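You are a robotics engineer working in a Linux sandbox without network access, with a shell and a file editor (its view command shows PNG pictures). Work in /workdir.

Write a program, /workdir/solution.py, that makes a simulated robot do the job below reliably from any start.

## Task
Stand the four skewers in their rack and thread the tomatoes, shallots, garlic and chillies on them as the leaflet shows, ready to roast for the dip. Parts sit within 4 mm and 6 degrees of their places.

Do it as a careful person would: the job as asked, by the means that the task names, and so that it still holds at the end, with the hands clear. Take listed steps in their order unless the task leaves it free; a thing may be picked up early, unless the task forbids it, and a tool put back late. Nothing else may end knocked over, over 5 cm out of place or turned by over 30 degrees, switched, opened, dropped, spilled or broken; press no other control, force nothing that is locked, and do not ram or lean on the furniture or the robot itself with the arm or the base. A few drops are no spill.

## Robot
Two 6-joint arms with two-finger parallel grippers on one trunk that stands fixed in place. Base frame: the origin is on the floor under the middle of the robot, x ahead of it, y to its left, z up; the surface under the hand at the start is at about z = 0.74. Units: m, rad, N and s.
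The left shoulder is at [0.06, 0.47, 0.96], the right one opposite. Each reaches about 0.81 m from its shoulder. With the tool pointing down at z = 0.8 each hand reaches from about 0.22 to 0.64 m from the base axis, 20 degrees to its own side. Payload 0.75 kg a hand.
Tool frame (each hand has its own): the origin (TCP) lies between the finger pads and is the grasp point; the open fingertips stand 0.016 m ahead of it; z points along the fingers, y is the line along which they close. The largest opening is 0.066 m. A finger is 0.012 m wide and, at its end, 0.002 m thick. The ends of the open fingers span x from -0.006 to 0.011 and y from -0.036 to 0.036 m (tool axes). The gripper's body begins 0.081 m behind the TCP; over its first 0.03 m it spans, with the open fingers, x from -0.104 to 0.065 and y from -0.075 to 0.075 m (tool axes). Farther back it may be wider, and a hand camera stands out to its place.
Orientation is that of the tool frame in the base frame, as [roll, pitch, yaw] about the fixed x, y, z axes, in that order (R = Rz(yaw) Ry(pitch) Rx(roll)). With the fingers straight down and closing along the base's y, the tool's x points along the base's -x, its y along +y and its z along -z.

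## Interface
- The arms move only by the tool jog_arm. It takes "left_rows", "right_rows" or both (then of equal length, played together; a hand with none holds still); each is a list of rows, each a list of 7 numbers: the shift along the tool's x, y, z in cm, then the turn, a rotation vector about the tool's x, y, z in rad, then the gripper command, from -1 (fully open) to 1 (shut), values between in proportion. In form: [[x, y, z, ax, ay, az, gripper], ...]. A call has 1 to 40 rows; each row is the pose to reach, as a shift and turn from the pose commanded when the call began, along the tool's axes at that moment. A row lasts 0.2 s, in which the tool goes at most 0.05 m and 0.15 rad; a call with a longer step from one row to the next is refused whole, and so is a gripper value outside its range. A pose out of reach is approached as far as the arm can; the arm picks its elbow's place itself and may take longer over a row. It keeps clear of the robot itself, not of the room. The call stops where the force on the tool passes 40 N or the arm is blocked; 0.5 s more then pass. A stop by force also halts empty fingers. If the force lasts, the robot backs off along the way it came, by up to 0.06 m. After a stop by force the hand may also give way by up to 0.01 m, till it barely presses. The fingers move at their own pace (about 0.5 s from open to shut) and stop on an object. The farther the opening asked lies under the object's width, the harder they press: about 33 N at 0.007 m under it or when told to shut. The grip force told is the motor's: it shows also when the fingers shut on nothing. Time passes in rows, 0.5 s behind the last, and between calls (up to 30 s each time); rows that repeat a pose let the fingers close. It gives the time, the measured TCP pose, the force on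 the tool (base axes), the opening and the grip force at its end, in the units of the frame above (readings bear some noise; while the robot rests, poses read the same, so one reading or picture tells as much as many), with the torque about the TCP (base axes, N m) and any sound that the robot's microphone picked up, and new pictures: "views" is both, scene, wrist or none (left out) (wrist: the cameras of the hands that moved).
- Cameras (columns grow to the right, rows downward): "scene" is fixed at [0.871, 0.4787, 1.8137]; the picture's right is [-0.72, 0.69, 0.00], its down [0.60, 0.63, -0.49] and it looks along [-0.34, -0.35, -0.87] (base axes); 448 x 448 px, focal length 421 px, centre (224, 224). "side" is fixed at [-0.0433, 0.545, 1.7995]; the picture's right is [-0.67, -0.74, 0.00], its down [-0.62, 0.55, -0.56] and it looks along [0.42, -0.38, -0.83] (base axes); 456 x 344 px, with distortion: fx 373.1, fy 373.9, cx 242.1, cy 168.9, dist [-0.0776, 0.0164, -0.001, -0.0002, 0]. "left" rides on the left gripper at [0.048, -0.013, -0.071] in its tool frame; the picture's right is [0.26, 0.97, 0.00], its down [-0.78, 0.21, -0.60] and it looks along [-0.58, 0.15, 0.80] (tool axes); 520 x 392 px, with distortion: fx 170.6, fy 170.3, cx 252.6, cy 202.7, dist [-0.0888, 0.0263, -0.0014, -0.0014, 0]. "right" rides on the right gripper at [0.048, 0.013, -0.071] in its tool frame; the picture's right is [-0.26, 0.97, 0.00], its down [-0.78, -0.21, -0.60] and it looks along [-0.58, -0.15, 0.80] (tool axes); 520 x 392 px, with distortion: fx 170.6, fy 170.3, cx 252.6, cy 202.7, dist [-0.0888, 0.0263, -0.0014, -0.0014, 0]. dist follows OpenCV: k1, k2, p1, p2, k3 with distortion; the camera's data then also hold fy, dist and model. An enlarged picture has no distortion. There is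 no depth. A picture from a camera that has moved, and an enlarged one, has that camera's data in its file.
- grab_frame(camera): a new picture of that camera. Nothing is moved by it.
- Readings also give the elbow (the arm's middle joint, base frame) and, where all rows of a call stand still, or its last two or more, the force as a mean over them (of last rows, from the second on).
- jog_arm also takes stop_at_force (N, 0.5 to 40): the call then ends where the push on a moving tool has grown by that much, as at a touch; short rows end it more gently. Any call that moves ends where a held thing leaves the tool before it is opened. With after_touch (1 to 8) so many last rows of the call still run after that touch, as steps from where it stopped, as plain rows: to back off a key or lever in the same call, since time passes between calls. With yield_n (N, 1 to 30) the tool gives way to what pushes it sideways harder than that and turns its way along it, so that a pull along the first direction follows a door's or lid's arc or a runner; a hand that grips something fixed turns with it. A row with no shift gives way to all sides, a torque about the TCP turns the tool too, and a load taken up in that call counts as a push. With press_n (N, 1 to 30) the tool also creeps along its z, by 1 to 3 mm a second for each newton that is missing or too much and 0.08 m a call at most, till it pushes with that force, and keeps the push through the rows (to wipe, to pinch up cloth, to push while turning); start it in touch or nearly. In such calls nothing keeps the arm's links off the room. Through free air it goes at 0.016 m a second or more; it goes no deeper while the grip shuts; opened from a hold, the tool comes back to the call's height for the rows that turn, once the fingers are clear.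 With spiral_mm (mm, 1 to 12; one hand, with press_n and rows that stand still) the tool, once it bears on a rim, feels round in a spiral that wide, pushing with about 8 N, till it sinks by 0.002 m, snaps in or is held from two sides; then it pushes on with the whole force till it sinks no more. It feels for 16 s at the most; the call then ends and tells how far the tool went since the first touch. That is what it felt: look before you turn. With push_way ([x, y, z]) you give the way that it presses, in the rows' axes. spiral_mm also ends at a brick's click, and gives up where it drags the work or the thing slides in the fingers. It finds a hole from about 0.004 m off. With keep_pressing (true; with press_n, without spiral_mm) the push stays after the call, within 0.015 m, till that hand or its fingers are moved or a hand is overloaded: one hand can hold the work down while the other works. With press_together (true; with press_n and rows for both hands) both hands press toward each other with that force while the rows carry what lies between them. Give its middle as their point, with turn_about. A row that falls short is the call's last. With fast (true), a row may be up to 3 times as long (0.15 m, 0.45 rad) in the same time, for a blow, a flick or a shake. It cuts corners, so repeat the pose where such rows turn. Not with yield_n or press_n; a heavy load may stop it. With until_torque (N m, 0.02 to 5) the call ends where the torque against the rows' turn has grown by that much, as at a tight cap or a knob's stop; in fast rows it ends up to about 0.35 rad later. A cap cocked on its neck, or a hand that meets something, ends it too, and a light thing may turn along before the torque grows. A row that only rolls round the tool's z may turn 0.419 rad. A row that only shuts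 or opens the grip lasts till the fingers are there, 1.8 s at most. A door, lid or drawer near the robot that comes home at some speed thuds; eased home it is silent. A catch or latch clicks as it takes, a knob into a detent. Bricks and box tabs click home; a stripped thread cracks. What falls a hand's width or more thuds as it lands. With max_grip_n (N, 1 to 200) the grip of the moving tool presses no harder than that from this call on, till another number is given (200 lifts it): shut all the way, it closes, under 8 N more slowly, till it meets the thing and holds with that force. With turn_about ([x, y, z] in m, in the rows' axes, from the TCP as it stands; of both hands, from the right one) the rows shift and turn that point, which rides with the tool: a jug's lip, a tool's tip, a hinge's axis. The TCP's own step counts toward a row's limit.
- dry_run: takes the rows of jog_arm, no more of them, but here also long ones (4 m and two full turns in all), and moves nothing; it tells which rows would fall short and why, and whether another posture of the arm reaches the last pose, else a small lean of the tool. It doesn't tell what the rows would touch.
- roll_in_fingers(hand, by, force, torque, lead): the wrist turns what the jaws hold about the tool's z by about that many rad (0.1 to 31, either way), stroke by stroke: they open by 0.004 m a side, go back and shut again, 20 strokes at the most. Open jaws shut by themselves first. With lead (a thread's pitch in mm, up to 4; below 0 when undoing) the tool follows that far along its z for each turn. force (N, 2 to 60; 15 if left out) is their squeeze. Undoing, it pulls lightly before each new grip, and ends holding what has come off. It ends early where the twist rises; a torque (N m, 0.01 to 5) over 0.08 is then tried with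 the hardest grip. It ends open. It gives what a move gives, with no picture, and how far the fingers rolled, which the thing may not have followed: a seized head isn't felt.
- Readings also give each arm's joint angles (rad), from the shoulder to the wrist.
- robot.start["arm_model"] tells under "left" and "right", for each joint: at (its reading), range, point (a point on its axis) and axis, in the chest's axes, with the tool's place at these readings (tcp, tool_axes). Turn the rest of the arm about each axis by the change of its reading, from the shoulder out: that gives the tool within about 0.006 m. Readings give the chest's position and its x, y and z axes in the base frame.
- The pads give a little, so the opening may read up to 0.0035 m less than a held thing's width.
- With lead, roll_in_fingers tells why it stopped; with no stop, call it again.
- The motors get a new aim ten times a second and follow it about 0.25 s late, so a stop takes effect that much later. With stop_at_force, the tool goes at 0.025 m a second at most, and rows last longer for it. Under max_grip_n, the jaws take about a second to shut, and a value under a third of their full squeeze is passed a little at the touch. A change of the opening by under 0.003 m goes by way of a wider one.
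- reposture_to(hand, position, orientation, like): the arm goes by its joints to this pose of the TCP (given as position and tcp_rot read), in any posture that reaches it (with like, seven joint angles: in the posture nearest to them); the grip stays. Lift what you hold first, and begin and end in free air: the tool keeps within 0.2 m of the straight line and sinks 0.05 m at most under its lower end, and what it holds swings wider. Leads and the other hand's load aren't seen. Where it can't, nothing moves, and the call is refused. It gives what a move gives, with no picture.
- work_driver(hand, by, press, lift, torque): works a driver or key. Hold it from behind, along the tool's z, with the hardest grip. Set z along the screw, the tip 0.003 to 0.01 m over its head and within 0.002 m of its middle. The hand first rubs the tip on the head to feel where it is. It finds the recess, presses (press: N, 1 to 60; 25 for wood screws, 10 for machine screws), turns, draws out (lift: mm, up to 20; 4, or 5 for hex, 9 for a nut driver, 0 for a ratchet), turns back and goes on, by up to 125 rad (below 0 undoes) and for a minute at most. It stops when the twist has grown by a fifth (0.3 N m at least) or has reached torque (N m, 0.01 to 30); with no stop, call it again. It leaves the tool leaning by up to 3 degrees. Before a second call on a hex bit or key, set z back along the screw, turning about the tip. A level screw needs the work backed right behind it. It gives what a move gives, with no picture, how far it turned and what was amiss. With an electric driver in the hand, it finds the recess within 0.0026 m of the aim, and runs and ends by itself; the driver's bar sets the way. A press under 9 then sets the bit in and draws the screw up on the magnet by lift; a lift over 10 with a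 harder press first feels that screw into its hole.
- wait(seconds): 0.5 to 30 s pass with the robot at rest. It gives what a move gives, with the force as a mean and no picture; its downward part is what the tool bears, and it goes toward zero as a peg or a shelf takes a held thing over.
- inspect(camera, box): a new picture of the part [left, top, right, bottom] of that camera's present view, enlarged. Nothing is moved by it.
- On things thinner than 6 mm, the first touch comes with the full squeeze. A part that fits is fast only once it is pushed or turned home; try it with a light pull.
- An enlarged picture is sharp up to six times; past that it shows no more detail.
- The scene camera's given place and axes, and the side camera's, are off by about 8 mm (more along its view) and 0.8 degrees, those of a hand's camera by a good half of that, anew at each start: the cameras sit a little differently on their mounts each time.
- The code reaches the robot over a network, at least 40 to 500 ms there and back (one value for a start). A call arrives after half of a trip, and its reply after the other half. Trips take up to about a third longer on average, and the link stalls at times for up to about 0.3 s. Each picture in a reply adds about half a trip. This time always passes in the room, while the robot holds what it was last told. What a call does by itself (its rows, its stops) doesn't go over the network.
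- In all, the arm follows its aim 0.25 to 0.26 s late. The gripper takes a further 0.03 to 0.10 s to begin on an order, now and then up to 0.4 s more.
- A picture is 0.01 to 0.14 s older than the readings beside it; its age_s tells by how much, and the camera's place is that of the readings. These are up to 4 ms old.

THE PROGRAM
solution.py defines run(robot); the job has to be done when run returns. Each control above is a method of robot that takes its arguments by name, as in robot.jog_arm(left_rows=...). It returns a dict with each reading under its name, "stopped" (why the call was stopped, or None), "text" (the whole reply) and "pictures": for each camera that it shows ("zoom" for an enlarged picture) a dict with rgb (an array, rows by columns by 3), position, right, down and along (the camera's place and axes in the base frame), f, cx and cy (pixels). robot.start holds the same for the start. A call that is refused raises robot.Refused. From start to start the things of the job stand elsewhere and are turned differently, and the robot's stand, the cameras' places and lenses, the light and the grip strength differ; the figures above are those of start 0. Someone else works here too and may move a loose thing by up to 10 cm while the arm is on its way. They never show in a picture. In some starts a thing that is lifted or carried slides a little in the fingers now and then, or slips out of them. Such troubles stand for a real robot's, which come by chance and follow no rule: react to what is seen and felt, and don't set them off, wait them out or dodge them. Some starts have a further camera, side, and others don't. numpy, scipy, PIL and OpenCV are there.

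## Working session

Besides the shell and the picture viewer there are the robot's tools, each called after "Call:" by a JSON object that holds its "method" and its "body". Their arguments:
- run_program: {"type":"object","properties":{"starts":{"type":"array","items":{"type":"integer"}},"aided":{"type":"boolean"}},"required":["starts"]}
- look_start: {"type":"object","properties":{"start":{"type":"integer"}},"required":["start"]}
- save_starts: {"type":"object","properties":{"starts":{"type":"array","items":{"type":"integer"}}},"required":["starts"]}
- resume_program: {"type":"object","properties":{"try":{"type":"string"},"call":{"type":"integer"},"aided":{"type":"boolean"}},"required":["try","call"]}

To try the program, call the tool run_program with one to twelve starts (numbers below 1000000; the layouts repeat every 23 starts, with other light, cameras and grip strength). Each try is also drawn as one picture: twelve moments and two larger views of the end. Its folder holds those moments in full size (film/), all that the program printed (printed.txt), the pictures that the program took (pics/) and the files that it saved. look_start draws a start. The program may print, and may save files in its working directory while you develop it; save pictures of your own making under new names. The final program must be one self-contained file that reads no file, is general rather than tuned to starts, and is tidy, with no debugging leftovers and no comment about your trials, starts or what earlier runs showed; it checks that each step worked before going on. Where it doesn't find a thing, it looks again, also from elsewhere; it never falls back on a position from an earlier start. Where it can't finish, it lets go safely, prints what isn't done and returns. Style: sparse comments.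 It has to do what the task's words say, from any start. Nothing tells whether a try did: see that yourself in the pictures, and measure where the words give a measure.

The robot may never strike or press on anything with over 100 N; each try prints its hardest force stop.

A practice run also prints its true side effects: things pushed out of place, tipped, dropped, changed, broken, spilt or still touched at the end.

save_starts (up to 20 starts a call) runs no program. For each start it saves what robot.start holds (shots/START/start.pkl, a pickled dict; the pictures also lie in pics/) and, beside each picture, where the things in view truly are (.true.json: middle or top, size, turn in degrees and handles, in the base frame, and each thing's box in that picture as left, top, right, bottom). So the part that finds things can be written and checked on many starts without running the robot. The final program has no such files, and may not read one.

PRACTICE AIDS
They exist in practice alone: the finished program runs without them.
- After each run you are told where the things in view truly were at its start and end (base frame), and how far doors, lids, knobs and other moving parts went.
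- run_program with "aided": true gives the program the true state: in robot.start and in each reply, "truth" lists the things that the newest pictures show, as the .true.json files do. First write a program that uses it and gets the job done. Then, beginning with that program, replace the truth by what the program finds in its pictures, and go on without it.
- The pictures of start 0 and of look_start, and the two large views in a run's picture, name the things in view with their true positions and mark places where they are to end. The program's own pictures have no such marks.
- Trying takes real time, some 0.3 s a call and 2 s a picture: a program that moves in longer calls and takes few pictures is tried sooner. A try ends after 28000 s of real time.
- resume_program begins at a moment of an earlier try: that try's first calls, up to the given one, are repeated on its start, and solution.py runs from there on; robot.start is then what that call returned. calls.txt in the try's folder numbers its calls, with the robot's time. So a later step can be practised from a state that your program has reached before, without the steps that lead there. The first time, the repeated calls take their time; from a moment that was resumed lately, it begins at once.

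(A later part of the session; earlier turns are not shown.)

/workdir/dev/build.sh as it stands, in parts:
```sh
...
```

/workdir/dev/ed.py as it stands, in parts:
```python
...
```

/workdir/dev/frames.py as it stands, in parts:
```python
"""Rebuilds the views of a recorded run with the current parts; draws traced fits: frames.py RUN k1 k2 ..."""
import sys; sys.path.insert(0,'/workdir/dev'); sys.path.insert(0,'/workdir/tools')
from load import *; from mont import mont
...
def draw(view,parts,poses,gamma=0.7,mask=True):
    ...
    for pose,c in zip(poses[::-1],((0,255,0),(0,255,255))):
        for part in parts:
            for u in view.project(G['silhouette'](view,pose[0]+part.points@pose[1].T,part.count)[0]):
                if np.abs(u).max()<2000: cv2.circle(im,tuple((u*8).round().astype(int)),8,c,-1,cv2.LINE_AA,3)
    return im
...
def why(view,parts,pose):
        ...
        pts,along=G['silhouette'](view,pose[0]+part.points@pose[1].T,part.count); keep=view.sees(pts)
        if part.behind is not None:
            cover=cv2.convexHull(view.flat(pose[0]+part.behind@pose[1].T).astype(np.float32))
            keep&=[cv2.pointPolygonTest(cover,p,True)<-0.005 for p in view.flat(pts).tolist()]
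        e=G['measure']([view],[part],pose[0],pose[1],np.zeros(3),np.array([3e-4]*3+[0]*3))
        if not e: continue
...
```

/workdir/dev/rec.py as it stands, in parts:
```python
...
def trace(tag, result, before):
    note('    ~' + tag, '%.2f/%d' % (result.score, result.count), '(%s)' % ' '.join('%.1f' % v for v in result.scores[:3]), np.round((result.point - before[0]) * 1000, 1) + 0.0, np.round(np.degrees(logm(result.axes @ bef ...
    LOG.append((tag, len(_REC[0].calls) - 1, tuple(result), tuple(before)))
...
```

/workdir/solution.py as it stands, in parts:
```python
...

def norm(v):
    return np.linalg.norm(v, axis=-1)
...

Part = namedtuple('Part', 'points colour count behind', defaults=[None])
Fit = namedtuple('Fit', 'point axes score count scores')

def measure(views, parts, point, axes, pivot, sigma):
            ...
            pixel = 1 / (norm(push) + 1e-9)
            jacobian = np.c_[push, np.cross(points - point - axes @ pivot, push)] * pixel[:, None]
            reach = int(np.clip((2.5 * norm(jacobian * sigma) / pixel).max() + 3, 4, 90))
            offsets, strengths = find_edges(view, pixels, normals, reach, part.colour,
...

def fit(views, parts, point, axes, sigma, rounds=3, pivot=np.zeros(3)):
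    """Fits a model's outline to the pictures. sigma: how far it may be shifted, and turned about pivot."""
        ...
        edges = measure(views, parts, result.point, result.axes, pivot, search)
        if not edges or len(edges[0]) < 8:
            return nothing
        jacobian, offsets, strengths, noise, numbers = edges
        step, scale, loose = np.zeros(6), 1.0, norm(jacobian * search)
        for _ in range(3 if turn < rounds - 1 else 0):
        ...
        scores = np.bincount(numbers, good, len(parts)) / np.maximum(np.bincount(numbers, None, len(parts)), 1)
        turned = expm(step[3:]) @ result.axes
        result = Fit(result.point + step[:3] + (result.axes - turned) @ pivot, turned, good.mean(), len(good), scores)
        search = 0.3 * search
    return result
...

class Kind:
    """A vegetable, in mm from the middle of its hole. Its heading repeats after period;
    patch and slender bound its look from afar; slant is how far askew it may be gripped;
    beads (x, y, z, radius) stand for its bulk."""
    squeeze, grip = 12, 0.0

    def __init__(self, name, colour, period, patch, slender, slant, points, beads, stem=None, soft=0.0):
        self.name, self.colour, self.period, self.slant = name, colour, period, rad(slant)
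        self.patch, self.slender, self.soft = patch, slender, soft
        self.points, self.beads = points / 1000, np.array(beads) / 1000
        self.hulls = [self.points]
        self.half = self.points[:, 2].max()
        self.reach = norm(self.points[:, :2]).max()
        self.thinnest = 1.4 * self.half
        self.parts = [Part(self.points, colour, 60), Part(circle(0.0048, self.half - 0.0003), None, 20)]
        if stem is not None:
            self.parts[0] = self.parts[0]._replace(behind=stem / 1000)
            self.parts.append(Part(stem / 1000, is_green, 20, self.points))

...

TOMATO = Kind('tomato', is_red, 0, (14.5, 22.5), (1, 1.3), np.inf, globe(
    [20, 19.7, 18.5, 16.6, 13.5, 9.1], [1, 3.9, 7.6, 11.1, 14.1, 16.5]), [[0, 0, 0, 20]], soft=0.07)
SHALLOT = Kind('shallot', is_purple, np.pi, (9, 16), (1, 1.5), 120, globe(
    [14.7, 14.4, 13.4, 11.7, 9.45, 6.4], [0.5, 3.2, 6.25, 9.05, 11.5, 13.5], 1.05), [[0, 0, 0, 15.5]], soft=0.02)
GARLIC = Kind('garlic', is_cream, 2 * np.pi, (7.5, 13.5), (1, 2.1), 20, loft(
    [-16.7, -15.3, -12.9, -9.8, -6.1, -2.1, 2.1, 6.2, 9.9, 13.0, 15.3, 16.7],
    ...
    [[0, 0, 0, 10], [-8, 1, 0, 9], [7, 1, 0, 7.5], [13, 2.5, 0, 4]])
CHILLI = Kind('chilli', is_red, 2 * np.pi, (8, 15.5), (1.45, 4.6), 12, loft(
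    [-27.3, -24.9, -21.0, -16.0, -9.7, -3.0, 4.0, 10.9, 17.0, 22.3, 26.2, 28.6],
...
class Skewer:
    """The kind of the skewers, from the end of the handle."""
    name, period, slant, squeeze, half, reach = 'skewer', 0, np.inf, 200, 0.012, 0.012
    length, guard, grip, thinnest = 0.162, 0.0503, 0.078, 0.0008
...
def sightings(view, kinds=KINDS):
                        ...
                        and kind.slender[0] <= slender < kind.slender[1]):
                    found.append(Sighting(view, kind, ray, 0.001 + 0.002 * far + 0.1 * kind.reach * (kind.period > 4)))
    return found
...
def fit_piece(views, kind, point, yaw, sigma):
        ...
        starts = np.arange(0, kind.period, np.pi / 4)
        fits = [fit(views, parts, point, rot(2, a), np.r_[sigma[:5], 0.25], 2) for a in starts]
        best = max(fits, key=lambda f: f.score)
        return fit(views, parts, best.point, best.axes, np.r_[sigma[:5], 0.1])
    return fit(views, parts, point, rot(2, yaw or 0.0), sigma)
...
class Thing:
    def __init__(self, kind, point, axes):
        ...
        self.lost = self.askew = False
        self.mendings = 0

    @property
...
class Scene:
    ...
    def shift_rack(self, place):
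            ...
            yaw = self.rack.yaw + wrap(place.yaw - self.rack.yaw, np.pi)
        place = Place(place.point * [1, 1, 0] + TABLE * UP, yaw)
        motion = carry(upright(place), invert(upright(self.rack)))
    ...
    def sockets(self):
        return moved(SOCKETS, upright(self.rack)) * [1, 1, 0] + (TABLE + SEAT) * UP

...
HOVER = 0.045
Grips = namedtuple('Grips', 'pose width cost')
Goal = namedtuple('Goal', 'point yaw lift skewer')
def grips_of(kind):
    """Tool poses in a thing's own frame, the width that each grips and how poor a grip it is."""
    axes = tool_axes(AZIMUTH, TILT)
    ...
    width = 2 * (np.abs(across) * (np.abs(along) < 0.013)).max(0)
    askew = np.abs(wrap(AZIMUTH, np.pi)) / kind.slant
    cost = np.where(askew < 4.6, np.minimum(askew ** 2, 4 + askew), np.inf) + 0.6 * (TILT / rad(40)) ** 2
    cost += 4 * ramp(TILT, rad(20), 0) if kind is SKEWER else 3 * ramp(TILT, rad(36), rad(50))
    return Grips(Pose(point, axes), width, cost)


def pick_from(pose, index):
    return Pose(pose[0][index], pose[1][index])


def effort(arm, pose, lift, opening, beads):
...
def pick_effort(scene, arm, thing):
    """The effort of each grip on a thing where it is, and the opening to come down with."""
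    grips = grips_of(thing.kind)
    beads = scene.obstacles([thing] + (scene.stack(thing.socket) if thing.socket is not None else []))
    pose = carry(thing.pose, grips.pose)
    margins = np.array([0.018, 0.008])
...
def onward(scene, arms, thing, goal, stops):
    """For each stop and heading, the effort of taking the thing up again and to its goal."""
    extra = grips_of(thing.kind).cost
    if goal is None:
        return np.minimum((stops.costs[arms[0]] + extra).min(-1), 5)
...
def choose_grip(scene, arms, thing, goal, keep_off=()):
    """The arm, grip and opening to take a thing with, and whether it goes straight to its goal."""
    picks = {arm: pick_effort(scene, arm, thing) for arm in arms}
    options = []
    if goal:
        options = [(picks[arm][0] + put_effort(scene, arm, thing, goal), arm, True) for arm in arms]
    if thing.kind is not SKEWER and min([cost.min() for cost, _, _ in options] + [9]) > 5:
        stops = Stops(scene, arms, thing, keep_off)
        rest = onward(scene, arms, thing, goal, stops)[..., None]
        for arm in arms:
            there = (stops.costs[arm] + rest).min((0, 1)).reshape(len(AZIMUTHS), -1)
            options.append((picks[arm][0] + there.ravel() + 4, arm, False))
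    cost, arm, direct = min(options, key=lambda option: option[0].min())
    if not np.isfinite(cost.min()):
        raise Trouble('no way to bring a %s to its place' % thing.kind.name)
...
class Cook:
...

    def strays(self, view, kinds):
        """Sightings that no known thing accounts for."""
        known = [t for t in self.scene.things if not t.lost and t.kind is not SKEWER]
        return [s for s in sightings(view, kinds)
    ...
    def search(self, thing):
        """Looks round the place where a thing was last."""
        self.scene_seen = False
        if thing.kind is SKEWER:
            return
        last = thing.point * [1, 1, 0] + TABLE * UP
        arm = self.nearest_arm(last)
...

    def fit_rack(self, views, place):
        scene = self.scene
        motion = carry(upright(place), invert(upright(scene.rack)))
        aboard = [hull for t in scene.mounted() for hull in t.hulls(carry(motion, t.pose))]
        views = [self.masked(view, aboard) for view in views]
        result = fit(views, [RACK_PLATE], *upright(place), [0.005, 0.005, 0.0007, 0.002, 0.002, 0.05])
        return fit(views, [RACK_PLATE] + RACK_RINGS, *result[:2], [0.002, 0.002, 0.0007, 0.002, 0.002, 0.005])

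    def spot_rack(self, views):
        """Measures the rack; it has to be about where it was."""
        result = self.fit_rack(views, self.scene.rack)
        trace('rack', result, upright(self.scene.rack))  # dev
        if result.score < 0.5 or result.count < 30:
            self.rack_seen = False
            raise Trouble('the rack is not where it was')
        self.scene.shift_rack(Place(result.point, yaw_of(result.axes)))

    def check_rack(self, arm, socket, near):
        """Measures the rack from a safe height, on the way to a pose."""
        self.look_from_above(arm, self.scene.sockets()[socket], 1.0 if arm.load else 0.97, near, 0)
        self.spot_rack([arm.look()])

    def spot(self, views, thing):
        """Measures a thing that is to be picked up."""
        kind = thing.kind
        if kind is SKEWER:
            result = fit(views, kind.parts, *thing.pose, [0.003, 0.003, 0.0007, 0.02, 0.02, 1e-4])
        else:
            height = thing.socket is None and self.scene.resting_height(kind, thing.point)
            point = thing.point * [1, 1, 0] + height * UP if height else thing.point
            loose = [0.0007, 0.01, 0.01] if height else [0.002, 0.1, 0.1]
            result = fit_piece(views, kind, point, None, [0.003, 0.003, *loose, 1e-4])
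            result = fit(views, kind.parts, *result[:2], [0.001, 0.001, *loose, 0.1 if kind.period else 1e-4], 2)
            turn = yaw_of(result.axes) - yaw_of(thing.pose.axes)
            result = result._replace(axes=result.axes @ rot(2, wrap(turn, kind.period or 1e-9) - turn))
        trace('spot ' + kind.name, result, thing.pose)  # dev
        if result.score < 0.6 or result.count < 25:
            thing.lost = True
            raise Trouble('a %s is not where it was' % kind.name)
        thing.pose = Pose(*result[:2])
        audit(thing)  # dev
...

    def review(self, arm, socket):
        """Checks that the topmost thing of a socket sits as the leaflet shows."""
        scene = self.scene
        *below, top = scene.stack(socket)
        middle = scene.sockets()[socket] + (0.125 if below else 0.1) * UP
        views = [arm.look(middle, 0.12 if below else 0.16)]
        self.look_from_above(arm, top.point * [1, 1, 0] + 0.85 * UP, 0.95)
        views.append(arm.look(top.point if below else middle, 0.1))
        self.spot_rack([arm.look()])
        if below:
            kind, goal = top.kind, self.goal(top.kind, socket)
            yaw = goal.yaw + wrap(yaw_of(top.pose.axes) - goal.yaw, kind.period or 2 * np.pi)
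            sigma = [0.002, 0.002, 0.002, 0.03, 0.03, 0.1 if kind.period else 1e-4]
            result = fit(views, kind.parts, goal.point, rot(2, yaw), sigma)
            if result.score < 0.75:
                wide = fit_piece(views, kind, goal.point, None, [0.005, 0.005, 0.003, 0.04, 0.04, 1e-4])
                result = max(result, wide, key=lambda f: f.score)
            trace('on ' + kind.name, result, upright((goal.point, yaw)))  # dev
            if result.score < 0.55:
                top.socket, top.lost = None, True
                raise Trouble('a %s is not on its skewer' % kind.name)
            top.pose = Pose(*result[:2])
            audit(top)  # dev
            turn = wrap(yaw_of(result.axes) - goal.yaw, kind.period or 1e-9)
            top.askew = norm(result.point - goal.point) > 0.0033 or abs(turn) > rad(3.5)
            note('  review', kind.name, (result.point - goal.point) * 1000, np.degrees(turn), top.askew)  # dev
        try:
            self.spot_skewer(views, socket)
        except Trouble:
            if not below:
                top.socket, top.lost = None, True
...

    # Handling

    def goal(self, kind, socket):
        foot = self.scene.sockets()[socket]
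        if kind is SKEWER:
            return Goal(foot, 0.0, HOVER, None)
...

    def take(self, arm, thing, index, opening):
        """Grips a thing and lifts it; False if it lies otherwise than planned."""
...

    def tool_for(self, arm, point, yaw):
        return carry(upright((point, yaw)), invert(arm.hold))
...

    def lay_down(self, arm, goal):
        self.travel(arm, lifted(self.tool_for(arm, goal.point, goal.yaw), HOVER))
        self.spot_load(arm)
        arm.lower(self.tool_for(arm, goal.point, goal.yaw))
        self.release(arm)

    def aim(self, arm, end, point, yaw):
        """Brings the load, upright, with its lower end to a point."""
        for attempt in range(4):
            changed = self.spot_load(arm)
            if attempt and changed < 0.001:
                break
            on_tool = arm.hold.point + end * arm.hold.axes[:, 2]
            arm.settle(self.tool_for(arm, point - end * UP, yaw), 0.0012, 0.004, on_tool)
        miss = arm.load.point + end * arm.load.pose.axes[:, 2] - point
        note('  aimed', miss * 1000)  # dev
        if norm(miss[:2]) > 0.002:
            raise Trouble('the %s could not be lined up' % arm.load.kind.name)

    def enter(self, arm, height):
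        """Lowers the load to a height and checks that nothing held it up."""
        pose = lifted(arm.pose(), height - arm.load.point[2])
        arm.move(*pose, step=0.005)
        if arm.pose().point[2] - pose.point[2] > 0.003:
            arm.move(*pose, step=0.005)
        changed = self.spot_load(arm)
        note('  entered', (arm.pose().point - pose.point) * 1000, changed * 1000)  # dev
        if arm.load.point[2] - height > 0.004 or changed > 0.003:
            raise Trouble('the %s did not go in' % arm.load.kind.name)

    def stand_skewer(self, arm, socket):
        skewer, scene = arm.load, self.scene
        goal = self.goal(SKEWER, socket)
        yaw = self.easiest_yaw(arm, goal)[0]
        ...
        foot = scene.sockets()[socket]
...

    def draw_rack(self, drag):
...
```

View /workdir/tmp/a.png

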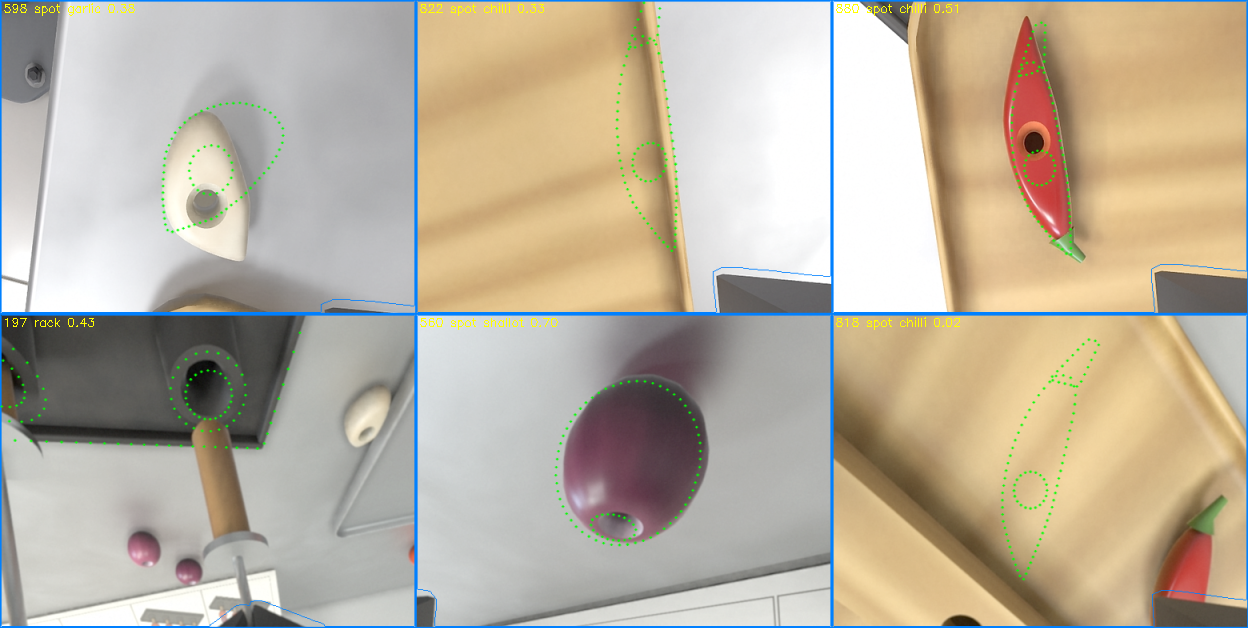

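```bash
cd /workdir
cat > tmp/edit3.py <<'EOF'
import sys; sys.path.insert(0,'/workdir/dev')
from ed import *
sub('30',"Part = namedtuple('Part', 'points colour count behind', defaults=[None])\nFit = namedtuple('Fit', 'point axes score count scores')",
"Part = namedtuple('Part', 'points colour count behind facing', defaults=[None, None])\nFit = namedtuple('Fit', 'point axes score count scores size', defaults=[1.0])")
sub('30',"            if part.behind is not None:\n","            if part.facing is not None:\n                keep &= unit(view.point - points) @ axes @ part.facing > 0.15\n            if part.behind is not None:\n")
sub('30',"            jacobian = np.c_[push, np.cross(points - point - axes @ pivot, push)] * pixel[:, None]\n",
"            lever = points - point - axes @ pivot\n            jacobian = np.c_[push, np.cross(lever, push), (lever * push).sum(-1)] * pixel[:, None]\n")
swap('30','def fit(views','        if not edges or','''def fit(views, parts, point, axes, sigma, rounds=3, pivot=np.zeros(3), size=1.0):
    """Fits a model's outline to the pictures. sigma: how far it may be shifted, turned about pivot and scaled."""
    sigma = np.r_[sigma, 1e-5][:7]
    trials = np.random.default_rng(0).normal(size=(400, 7))
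    trials[0] = 0
    total, search = np.zeros(7), sigma
    result = nothing = Fit(point, axes, 0.0, 0, np.zeros(len(parts)), size)
    for turn in range(rounds):
        edges = measure(views, parts, result.point, result.axes * result.size, pivot, search)
''')
sub('30',"step, scale, loose = np.zeros(6), 1.0","step, scale, loose = np.zeros(7), 1.0")
sub('30',"""        turned = expm(step[3:]) @ result.axes
        result = Fit(result.point + step[:3] + (result.axes - turned) @ pivot, turned, good.mean(), len(good), scores)
""","""        turned = expm(step[3:6]) @ result.axes
        result = Fit(result.point + step[:3] + (result.axes - turned) @ pivot, turned,
                     good.mean(), len(good), scores, result.size + step[6])
""")
swap('40','class Kind:','        if stem is not None','''class Kind:
    """A vegetable, in mm from the middle of its hole. Its heading repeats after period;
    patch and slender bound its look from afar; fussy is how ill it takes a grip askew;
    beads (x, y, z, radius) stand for its bulk."""
    squeeze, grip = 12, 0.0

    def __init__(self, name, colour, period, patch, slender, fussy, points, beads, stem=None, soft=0.0):
        self.name, self.colour, self.period, self.fussy = name, colour, period, fussy
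        self.patch, self.slender, self.soft = patch, slender, soft
        self.pointed = period > np.pi
        self.points, self.beads = points / 1000, np.array(beads) / 1000
        self.hulls = [self.points]
        self.half = self.points[:, 2].max()
        self.reach = norm(self.points[:, :2]).max()
        self.thinnest = 1.4 * self.half
        self.parts = [Part(self.points, colour, 60)] + [
            Part(circle(0.0048, side * (self.half - 0.0003)), None, 20, facing=side * UP) for side in (1, -1)]
''')
sub('41',"(1, 1.3), np.inf,","(1, 1.3), 0,"); sub('41',"(1, 1.5), 120,","(1, 1.5), 0.8,"); sub('41',"(1, 2.1), 20,","(1, 2.1), 7,"); sub('41',"(1.45, 4.6), 12,","(1.45, 4.6), 10,")
sub('42',"    name, period, slant, squeeze, half, reach = 'skewer', 0, np.inf, 200, 0.012, 0.012","    name, period, pointed, fussy, squeeze, half, reach = 'skewer', 0, False, 0, 200, 0.012, 0.012")
sub('50',"(kind.period > 4)","kind.pointed")
sub('50',"fits = [fit(views, parts, point, rot(2, a), np.r_[sigma[:5], 0.25], 2) for a in starts]","fits = [fit(views, parts, point, rot(2, a), np.r_[sigma[:5], 0.25, sigma[6:]], 2) for a in starts]")
sub('50',"np.r_[sigma[:5], 0.1])","np.r_[sigma[:5], 0.1, sigma[6:]])")
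sub('60',"        self.mendings = 0\n","        self.mendings, self.size = 0, 1.0\n")
sub('60',"place = Place(place.point * [1, 1, 0] + TABLE * UP, yaw)","place = Place(np.r_[place.point[:2], np.clip(place.point[2], TABLE - 0.004, TABLE + 0.004)], yaw)")
sub('60',"return moved(SOCKETS, upright(self.rack)) * [1, 1, 0] + (TABLE + SEAT) * UP","return moved(SOCKETS + SEAT * UP, upright(self.rack))")
sub('70',"Grips = namedtuple('Grips', 'pose width cost')","Grips = namedtuple('Grips', 'pose width cost nudge')")
swap('70','    askew = np.abs(wrap(AZIMUTH','def pick_from','''    askew = np.abs(wrap(AZIMUTH, np.pi))
    cost = np.where(kind.pointed & (askew > rad(55)), np.inf, kind.fussy * np.sin(2 * askew) ** 2)
    if kind is SKEWER:
        cost += 0.6 * (TILT / rad(40)) ** 2 + 4 * ramp(TILT, rad(20), 0)
    else:
        cost += 1.5 * (TILT / rad(40)) ** 2 + 3 * ramp(TILT, rad(36), rad(50))
    return Grips(Pose(point, axes), width, cost, kind.pointed & (askew > rad(15)))


''')
sub('70','''    """Tool poses in a thing's own frame, the width that each grips and how poor a grip it is."""''',
'''    """Tool poses in a thing's own frame, the width that each grips, how poor a grip it is,
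    and whether it is only fit to nudge the thing into line with the fingers."""''')
sub('70',"    extra = grips_of(thing.kind).cost\n","    grips = grips_of(thing.kind)\n    extra = np.where(grips.nudge, np.inf, grips.cost)\n")
swap('70','    picks = {arm: pick_effort','    cost, arm, direct = min','''    picks = {arm: pick_effort(scene, arm, thing) for arm in arms}
    nudge = grips_of(thing.kind).nudge
    firm = {arm: np.where(nudge, np.inf, picks[arm][0]) for arm in arms}
    options = [(np.where(nudge & (thing.socket is None), picks[arm][0] + 7, np.inf), arm, False) for arm in arms]
    if goal:
        options += [(firm[arm] + put_effort(scene, arm, thing, goal), arm, True) for arm in arms]
    if thing.kind is not SKEWER and min(cost.min() for cost, _, _ in options) > 5:
        stops = Stops(scene, arms, thing, keep_off)
        rest = onward(scene, arms, thing, goal, stops)[..., None]
        for arm in arms:
            options.append((firm[arm] + (stops.costs[arm] + rest).min((0, 1)) + 4, arm, False))
''')

swap('80','    def fit_rack(self','    def review(self','''    def fit_rack(self, views, place):
        scene = self.scene
        motion = carry(upright(place), invert(upright(scene.rack)))
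        aboard = [hull for t in scene.mounted() for hull in t.hulls(carry(motion, t.pose))]
        views = [self.masked(view, aboard) for view in views]
        result = fit(views, [RACK_PLATE], *upright(place), [0.005, 0.005, 0.0007, 0.002, 0.002, 0.05])
        return fit(views, [RACK_PLATE] + RACK_RINGS, *result[:2], [0.002, 0.002, 0.001, 0.004, 0.004, 0.007], 4)

    def spot_rack(self, views):
        """Measures the rack; it has to be about where it was."""
        result = self.fit_rack(views, self.scene.rack)
        trace('rack', result, upright(self.scene.rack))  # dev
        if result.score < 0.5 or result.count < 30:
            self.rack_seen = False
            raise Trouble('the rack is not where it was')
        self.scene.shift_rack(Place(result.point, yaw_of(result.axes)))

    def rack_view(self, arm, socket):
        return arm.look((self.scene.sockets()[socket] + self.scene.rack.point) / 2, 0.26)

    def check_rack(self, arm, socket, near):
        """Measures the rack from a safe height, on the way to a pose."""
        self.look_from_above(arm, self.scene.sockets()[socket], 1.0 if arm.load else 0.97, near, 0)
        self.spot_rack([self.rack_view(arm, socket)])

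    def fit_loose(self, views, thing, point):
        kind = thing.kind
        height = thing.socket is None and self.scene.resting_height(kind, point)
        loose = [0.0007, 0.01, 0.01] if height else [0.002, 0.1, 0.1]
        point = np.r_[point[:2], height or point[2]]
        result = fit_piece(views, kind, point, None, [0.003, 0.003, *loose, 1e-4, 0.015])
        return fit(views, kind.parts, *result[:2], [0.001, 0.001, *loose, 0.1 if kind.period else 1e-4, 0.015])

    def spot(self, view, thing):
        """Measures a thing that is to be picked up."""
        kind = thing.kind
        if kind is SKEWER:
            result = fit([view], kind.parts, *thing.pose, [0.003, 0.003, 0.001, 0.02, 0.02, 1e-4], 4)
        else:
            result = self.fit_loose([view], thing, thing.point)
            if result.score < 0.8 and thing.socket is None:
                others = [self.fit_loose([view], thing, ground(s)) for s in self.strays(view, [kind], thing)]
                result = max([result] + others, key=lambda f: f.score)
            turn = yaw_of(result.axes) - yaw_of(thing.pose.axes)
            result = result._replace(axes=result.axes @ rot(2, wrap(turn, kind.period or 1e-9) - turn))
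        self.accept(thing, result)

    def respot(self, view, thing):
        """Measures a thing again just before it is gripped, as this posture has it."""
        yaw = 0.02 if thing.kind.pointed else 1e-4
        result = fit([view], thing.kind.parts, *thing.pose, [0.0015, 0.0015, 0.001, 0.005, 0.005, yaw, 0.015])
        self.accept(thing, result)

    def accept(self, thing, result):
        trace('spot ' + thing.kind.name, result, thing.pose)  # dev
        if result.score < 0.65 or result.count < 25:
            thing.lost = True
            raise Trouble('a %s is not where it was' % thing.kind.name)
        thing.pose = Pose(*result[:2])
        audit(thing)  # dev

    def close_up(self, arm, thing):
        if thing.kind is SKEWER:
            return arm.look(thing.point + 0.07 * UP, 0.17)
        return arm.look(thing.point, 2 * thing.kind.reach + 0.04)

    def spot_grasp(self, arm):
        """Measures the load while it still rests, when its height tells how far it is from the camera."""
        thing, kind = arm.load, arm.load.kind
        views = [self.close_up(arm, thing)]
        sigma = [0.0012, 0.0012, 0.0005, 0.04, 0.04, 0.08 if kind.pointed else 1e-4, 0.025]
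        turns = [0, -wrap(np.arctan2(*arm.hold.axes[1, :2]), np.pi)][:1 + kind.pointed]
        result = max((fit(views, kind.held(arm.hold), thing.point, thing.pose.axes @ rot(2, turn), sigma)
                      for turn in turns), key=lambda f: f.score)
        trace('grasp ' + kind.name, result, thing.pose)  # dev
        if result.score < 0.7:
            arm.holds(None, None)
            raise Trouble('the %s moved as it was gripped' % kind.name)
        thing.size = result.size
        arm.holds(thing, carry(invert(arm.pose()), result[:2]))
        audit(thing)  # dev

    def spot_load(self, arm):
        """Measures how the load sits in the fingers; returns how far that has changed."""
        thing, kind, hold = arm.load, arm.load.kind, arm.hold
        if kind is SKEWER:
            view = arm.look(thing.point + 0.04 * UP, 0.13)
            sigma = [0.001, 0.001, 0.001, 0.02, 0.07, 1e-4, 0.005]
        else:
            view = self.close_up(arm, thing)
            sigma = [0.001, 0.0007, 0.001, 0.04, 0.07, 0.04, 0.006]
        views, parts = [view.in_tool()], kind.held(hold)
        result = fit(views, parts, *hold, sigma, 3, kind.grip * UP, thing.size)
        for widen in (3, 6):
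            if result.score < 0.85:
                wide = fit(views, parts, *hold, np.multiply(sigma, [widen, 1, widen, 2, widen, 2, 1]), 5,
                           kind.grip * UP, thing.size)
                result = wide if wide.score > result.score + 0.05 else result
        if not kind.pointed:
            result = result._replace(axes=result.axes @ rot(2, -logm(hold.axes.T @ result.axes)[2]))
        trace('load ' + kind.name, result, hold)  # dev
        if result.score < 0.68 or result.count < 15:
            return np.inf
        arm.holds(thing, Pose(*result[:2]))
        audit(thing)  # dev
        return norm(result.point - hold.point) + 0.015 * turn_between(result.axes, hold.axes)

    def guard_shift(self, arm):
        """How far the guard of a held skewer has moved; its handle may be hidden."""
        view = arm.look(arm.load.point + SKEWER.guard * UP, 0.08).in_tool()
        result = fit([view], SKEWER.parts[1:2], *arm.hold, [0.0015] * 3 + [0.01] * 3)
        trace('load guard skewer', result, arm.hold)  # dev
        return norm(result.point - arm.hold.point) if result.score > 0.45 else np.inf

    def spot_skewer(self, views, socket):
        """Measures the bare part of a skewer in the rack; returns where its foot is."""
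        skewer, *pieces = self.scene.stack(socket)
        views = [self.masked(view, [hull for piece in pieces for hull in piece.hulls()]) for view in views]
        parts, foot = SKEWER.parts[2 if pieces else 1:], self.scene.sockets()[socket]
        result = fit(views, parts, foot, np.eye(3), [0.002, 0.002, 0.0012, 0.01, 0.01, 1e-4], 4)
        leaning = fit(views, parts, foot, np.eye(3), [0.002, 0.002, 0.0012, 0.045, 0.045, 1e-4], 5)
        result = leaning if leaning.score > result.score + 0.05 else result
        trace('skewer', result, (foot, np.eye(3)))  # dev
        if result.score < 0.6 or result.count < 10:
            self.rack_seen = False
            raise Trouble('a skewer is not seen in its socket')
        skewer.pose = Pose(*result[:2])
        audit(skewer)  # dev
        return tip_of(skewer) - SKEWER.length * UP if result.axes[2, 2] > np.cos(rad(1.5)) else skewer.point

''')
sub('80',"    def strays(self, view, kinds):","    def strays(self, view, kinds, sought=None):")
sub('80',"if not t.lost and t.kind is not SKEWER]","if not t.lost and t is not sought and t.kind is not SKEWER]")
swap('80','    def review(self','    # Handling','''    def review(self, arm, socket):
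        """Checks that the topmost thing of a socket sits as the leaflet shows."""
        *below, top = self.scene.stack(socket)
        kind = top.kind
        middle = top.point + 0.1 * UP * (kind is SKEWER)
        self.look_from_above(arm, middle, 0.95, steepness=8 if below else 0)
        views = [arm.look(middle, 2 * kind.reach + 0.04 if below else 0.16)]
        self.spot_rack([self.rack_view(arm, socket)])
        top.lost = True
        if not below:
            self.spot_skewer(views, socket)
            top.lost = False
            return
        goal = self.goal(kind, socket)
        yaw = goal.yaw + wrap(yaw_of(top.pose.axes) - goal.yaw, kind.period or 2 * np.pi)
        sigma = [0.002, 0.002, 0.0012, 0.02, 0.02, 0.1 if kind.period else 1e-4, 0.015]
        result = fit(views, kind.parts, goal.point, rot(2, yaw), sigma)
        if result.score < 0.8:
            wide = fit_piece(views, kind, goal.point, None, [0.005, 0.005, 0.002, 0.04, 0.04, 1e-4, 0.015])
            result = max(result, fit(views, kind.parts, *wide[:2], sigma), key=lambda f: f.score)
        trace('on ' + kind.name, result, upright((goal.point, yaw)))  # dev
        if result.score < 0.55:
            raise Trouble('a %s is not on its skewer' % kind.name)
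        top.pose, top.lost = Pose(*result[:2]), False
        audit(top)  # dev
        turn = wrap(yaw_of(result.axes) - goal.yaw, kind.period or 1e-9)
        top.askew = norm(result.point - goal.point) > 0.0033 or abs(turn) > rad(3.5)
        note('  review', kind.name, (result.point - goal.point) * 1000, np.degrees(turn), top.askew)  # dev

''')
sub('80','''    def goal(self, kind, socket):
        foot = self.scene.sockets()[socket]
''','''    def goal(self, kind, socket, foot=None):
        foot = self.scene.sockets()[socket] if foot is None else foot
''')
swap('80','    def take(self','    def tool_for','''    def approach(self, arm, thing, grip, opening):
        """Brings the open hand over a thing and measures it; False if it lies otherwise than planned."""
        planned = thing.pose
        lift = HOVER if thing.socket is None else self.goal(thing.kind, thing.socket).lift
        if thing.socket is not None:
            self.check_rack(arm, thing.socket, lifted(carry(planned, grip), lift))
        elif thing.kind is not SKEWER:
            self.look_from_above(arm, thing.point, thing.point[2] + 0.07, lifted(carry(planned, grip), lift))
            self.spot(self.close_up(arm, thing), thing)
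        if norm(thing.point - planned.point) > 0.006 or turn_between(thing.pose.axes, planned.axes) > rad(10):
            return False
        self.travel(arm, lifted(carry(thing.pose, grip), lift), opening + 0.02)
        (self.spot if thing.kind is SKEWER else self.respot)(self.close_up(arm, thing), thing)
        return True

    def take(self, arm, thing, index, opening):
        """Grips a thing and lifts it, or nudges it into line; True if it is held."""
        kind, grips = thing.kind, grips_of(thing.kind)
        grip = pick_from(grips.pose, index)
        if not self.approach(arm, thing, grip, opening):
            return False
        pose = carry(thing.pose, grip)
        arm.opening = min(opening, WIDEST)
        arm.move(*lifted(pose, kind.half + 0.015))
        arm.settle(lifted(pose, kind.half + 0.015), 0.002, 0.006, tries=3)
        left = arm.lower(pose)
        if left > 0.004:
            raise Trouble('the fingers did not get down to the ' + kind.name)
        arm.set_opening(0, max_grip_n=kind.squeeze)
        note('  shut', left * 1000, arm.width * 1000, grips.width[index] * 1000, (arm.pose().point - pose.point) * 1000)  # dev
        if not kind.thinnest < arm.width < grips.width[index] + 0.003:
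            raise Trouble('the fingers missed the ' + kind.name)
        if grips.nudge[index]:
            thing.pose = Pose(thing.point, thing.pose.axes @ rot(2, wrap(AZIMUTH[index], np.pi)))
            self.release(arm)
            return False
        point, axes = carry(invert(arm.pose()), thing.pose)
        arm.holds(thing, Pose(point - [0, (point + kind.grip * axes[:, 2])[1], 0], axes))
        if kind is not SKEWER:
            self.spot_grasp(arm)
        if thing.socket is None:
            self.rise(arm)
        else:
            arm.move(*lifted(arm.pose(), 0.004))
        return True

''')
swap('80','    def lay_down(self','    def draw_rack','''    def lay_down(self, arm, goal):
        self.travel(arm, lifted(self.tool_for(arm, goal.point, goal.yaw), HOVER))
        doubt = 0.004 * np.isinf(self.spot_load(arm))
        arm.lower(self.tool_for(arm, goal.point + doubt * UP, goal.yaw))
        self.release(arm)

    def aim(self, arm, end, point, yaw, tolerance):
        """Brings the load, upright, with its lower end to a point."""
        for attempt in range(5):
            changed = self.spot_load(arm)
            if np.isinf(changed):
                raise BadHold('the %s does not sit well in the fingers' % arm.load.kind.name)
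            miss = arm.load.point + end * arm.load.pose.axes[:, 2] - point
            if attempt and changed < 0.001 and norm(miss[:2]) < tolerance and abs(miss[2]) < 0.005:
                note('  aimed', miss * 1000)  # dev
                return
            pose = self.tool_for(arm, point - end * UP, yaw)
            if arm.spare(*pose) < 0.05:
                raise BadHold('the %s cannot be brought upright' % arm.load.kind.name)
            arm.settle(pose, 0.0012, 0.004, arm.hold.point + end * arm.hold.axes[:, 2])
        raise Trouble('the %s could not be lined up' % arm.load.kind.name)

    def enter(self, arm, height):
        """Lowers the load to a height and checks that nothing held it up."""
        pose = lifted(arm.pose(), height - arm.load.point[2])
        arm.move(*pose, step=0.005)
        if arm.pose().point[2] - pose.point[2] > 0.003:
            arm.move(*pose, step=0.005)
        changed = self.guard_shift(arm) if arm.load.kind is SKEWER else self.spot_load(arm)
        note('  entered', (arm.pose().point - pose.point) * 1000, changed * 1000)  # dev
        if changed > 0.0035:
            raise BadHold('the %s was pushed askew as it went in' % arm.load.kind.name)
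        if arm.load.point[2] - height > 0.004:
            raise Trouble('the %s did not go in' % arm.load.kind.name)

    def stand_skewer(self, arm, socket):
        skewer, scene = arm.load, self.scene
        goal = self.goal(SKEWER, socket)
        yaw = self.easiest_yaw(arm, goal)[0]
        self.check_rack(arm, socket, lifted(self.tool_for(arm, goal.point, yaw), HOVER))
        self.travel(arm, lifted(self.tool_for(arm, scene.sockets()[socket], yaw), HOVER))
        self.spot_rack([arm.look(), arm.look(scene.sockets()[socket] + 0.02 * UP, 0.12)])
        foot = scene.sockets()[socket]
        mouth = foot + (SOCKET_TOP - SEAT) * UP
        self.aim(arm, 0, mouth + 0.008 * UP, yaw, 0.002)
        self.enter(arm, mouth[2] - 0.011)
        left = arm.lower(self.tool_for(arm, foot, yaw))
        note('  stood', (skewer.point - foot) * 1000)  # dev
        if left > 0.008:
            raise Trouble('the skewer did not go home')
        self.release(arm)
        skewer.socket, skewer.pose = socket, Pose(foot, np.eye(3))
        self.review(arm, socket)

    def thread(self, arm, socket):
        kind = arm.load.kind
        goal = self.goal(kind, socket)
        yaw = self.easiest_yaw(arm, goal)[0]
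        self.check_rack(arm, socket, lifted(self.tool_for(arm, goal.point, yaw), goal.lift))
        goal = self.goal(kind, socket)
        yaw += wrap(goal.yaw - yaw, kind.period or 1e-9)
        hover = lifted(self.tool_for(arm, goal.point, yaw), goal.lift)
        aside = 0.035 * unit(hover.axes[:, 1] * [1, 1, 0])
        views = []
        for side in sorted((1, -1), key=lambda side: norm(hover.point + side * aside - arm.pose().point)):
            self.travel(arm, raised(arm, Pose(hover.point + side * aside, hover.axes), hover.point[2] + 0.004))
            views.append(arm.look(goal.skewer.point + 0.125 * UP, 0.11))
        foot = self.spot_skewer(views, socket)
        tip = tip_of(goal.skewer)
        arm.move(*self.tool_for(arm, tip + (kind.half + 0.014) * UP, yaw), step=0.012)
        self.aim(arm, -kind.half, tip + 0.007 * UP, yaw, 0.0015)
        self.enter(arm, tip[2] + kind.half - 0.014)
        self.seat(arm, socket, yaw, foot)

    def seat(self, arm, socket, yaw, foot=None):
        """Slides the load down its skewer, which that also sets upright."""
        piece = arm.load
        goal = self.goal(piece.kind, socket, foot)
        piece.socket = socket
        pose = self.tool_for(arm, goal.point, yaw)
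        pose = lifted(pose, shortfall(goal, pose))
        arm.move(*lifted(pose, 0.005), step=0.01)
        arm.settle(lifted(pose, 0.004), 0.0012, 0.004, arm.hold.point, tries=3)
        left = arm.lower(pose)
        note('  down', shortfall(goal, self.tool_for(arm, goal.point, yaw)) * 1000, (arm.pose().point - pose.point) * 1000, np.degrees(logm(arm.pose().axes @ pose.axes.T)))  # dev
        if left > 0.006:
            raise Trouble('the %s did not slide down' % piece.kind.name)
        self.release(arm)
        piece.pose = upright((goal.point, yaw))
        self.review(arm, socket)

''')
sub('10','''def norm(v):''','''class BadHold(Trouble):
    """The load has to be gripped afresh."""


def norm(v):''')
sub('80',"                self.back_off()\n","                if isinstance(trouble, BadHold):\n                    self.errand = self.errand._replace(limit=0)\n                self.back_off()\n")
sub('80',"""        self.scene_seen = False
        if thing.kind is SKEWER:
            return
""","""        if thing.socket is not None and thing.sought < 2:
            thing.sought += 1
            self.search_rack()
            return self.review(self.active, thing.socket)
        self.scene_seen, thing.socket = False, None
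        if thing.kind is SKEWER:
            return
""")
sub('60',"self.mendings, self.size = 0, 1.0","self.mendings, self.sought, self.size = 0, 0, 1.0")
sub('80',"if mishaps > 14:","if mishaps > 20:")
s=open('/workdir/dev/rec.py').read()
s=s.replace("'(%s)' % ' '.join('%.1f' % v for v in result.scores[:3]),","'(%s) x%.3f' % (' '.join('%.1f' % v for v in result.scores[:2]), result.size),")
open('/workdir/dev/rec.py','w').write(s)
s=open('/workdir/dev/frames.py').read()
s=s.replace("np.array([3e-4]*3+[0]*3)","np.array([3e-4]*3+[0]*4)").replace("        for part in parts:\n            for u in","        for part in parts:\n            if part.facing is not None and (view.point-pose[0])@pose[1]@part.facing<0: continue\n            for u in")
open('/workdir/dev/frames.py','w').write(s)
EOF
python tmp/edit3.py; dev/build.sh; python -m pyflakes solution.py 2>/dev/null | head; python tmp/t18.py 015_start14
```

```text
2052 solution.py
015_start14 77:0.80/255(1.0) 90:0.80/312(1.0) 101:0.81/225(0.9) 104:0.61/86(0.9) 113:0.89/312(1.0) 116:0.48/163(0.5) 127:0.90/312(0.9) 130:0.52/164(0.5) 139:0.89/312(1.0) 142:0.51/164(0.5)
```

```bash
cd /workdir && wc -l parts/*.py dev/parts/*.py 2>/dev/null; ls; ls dev; ls runs | tail -20
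```

```text
  106 parts/10_kin.py
  188 parts/20_arm.py
  293 parts/30_vision.py
   61 parts/40_models.py
   18 parts/41_shapes.py
   27 parts/42_fixtures.py
  150 parts/50_calib.py
  101 parts/55_layout.py
  140 parts/60_scene.py
  268 parts/70_plan.py
  644 parts/80_job.py
 1996 total
dev
parts
pics
runs
shots
solution.py
start0
tmp
tools
build.sh
ed.py
frames.py
load.py
rec.py
replay.py
survey.py
011_start14
011_start18
011_start2
011_start3
011_start5
011_start8
012_start0
012_start14
012_start3
013_start0
013_start14
013_start3
014_start0
014_start14
014_start3
014_start5
015_start0
015_start14
015_start3
015_start5
```

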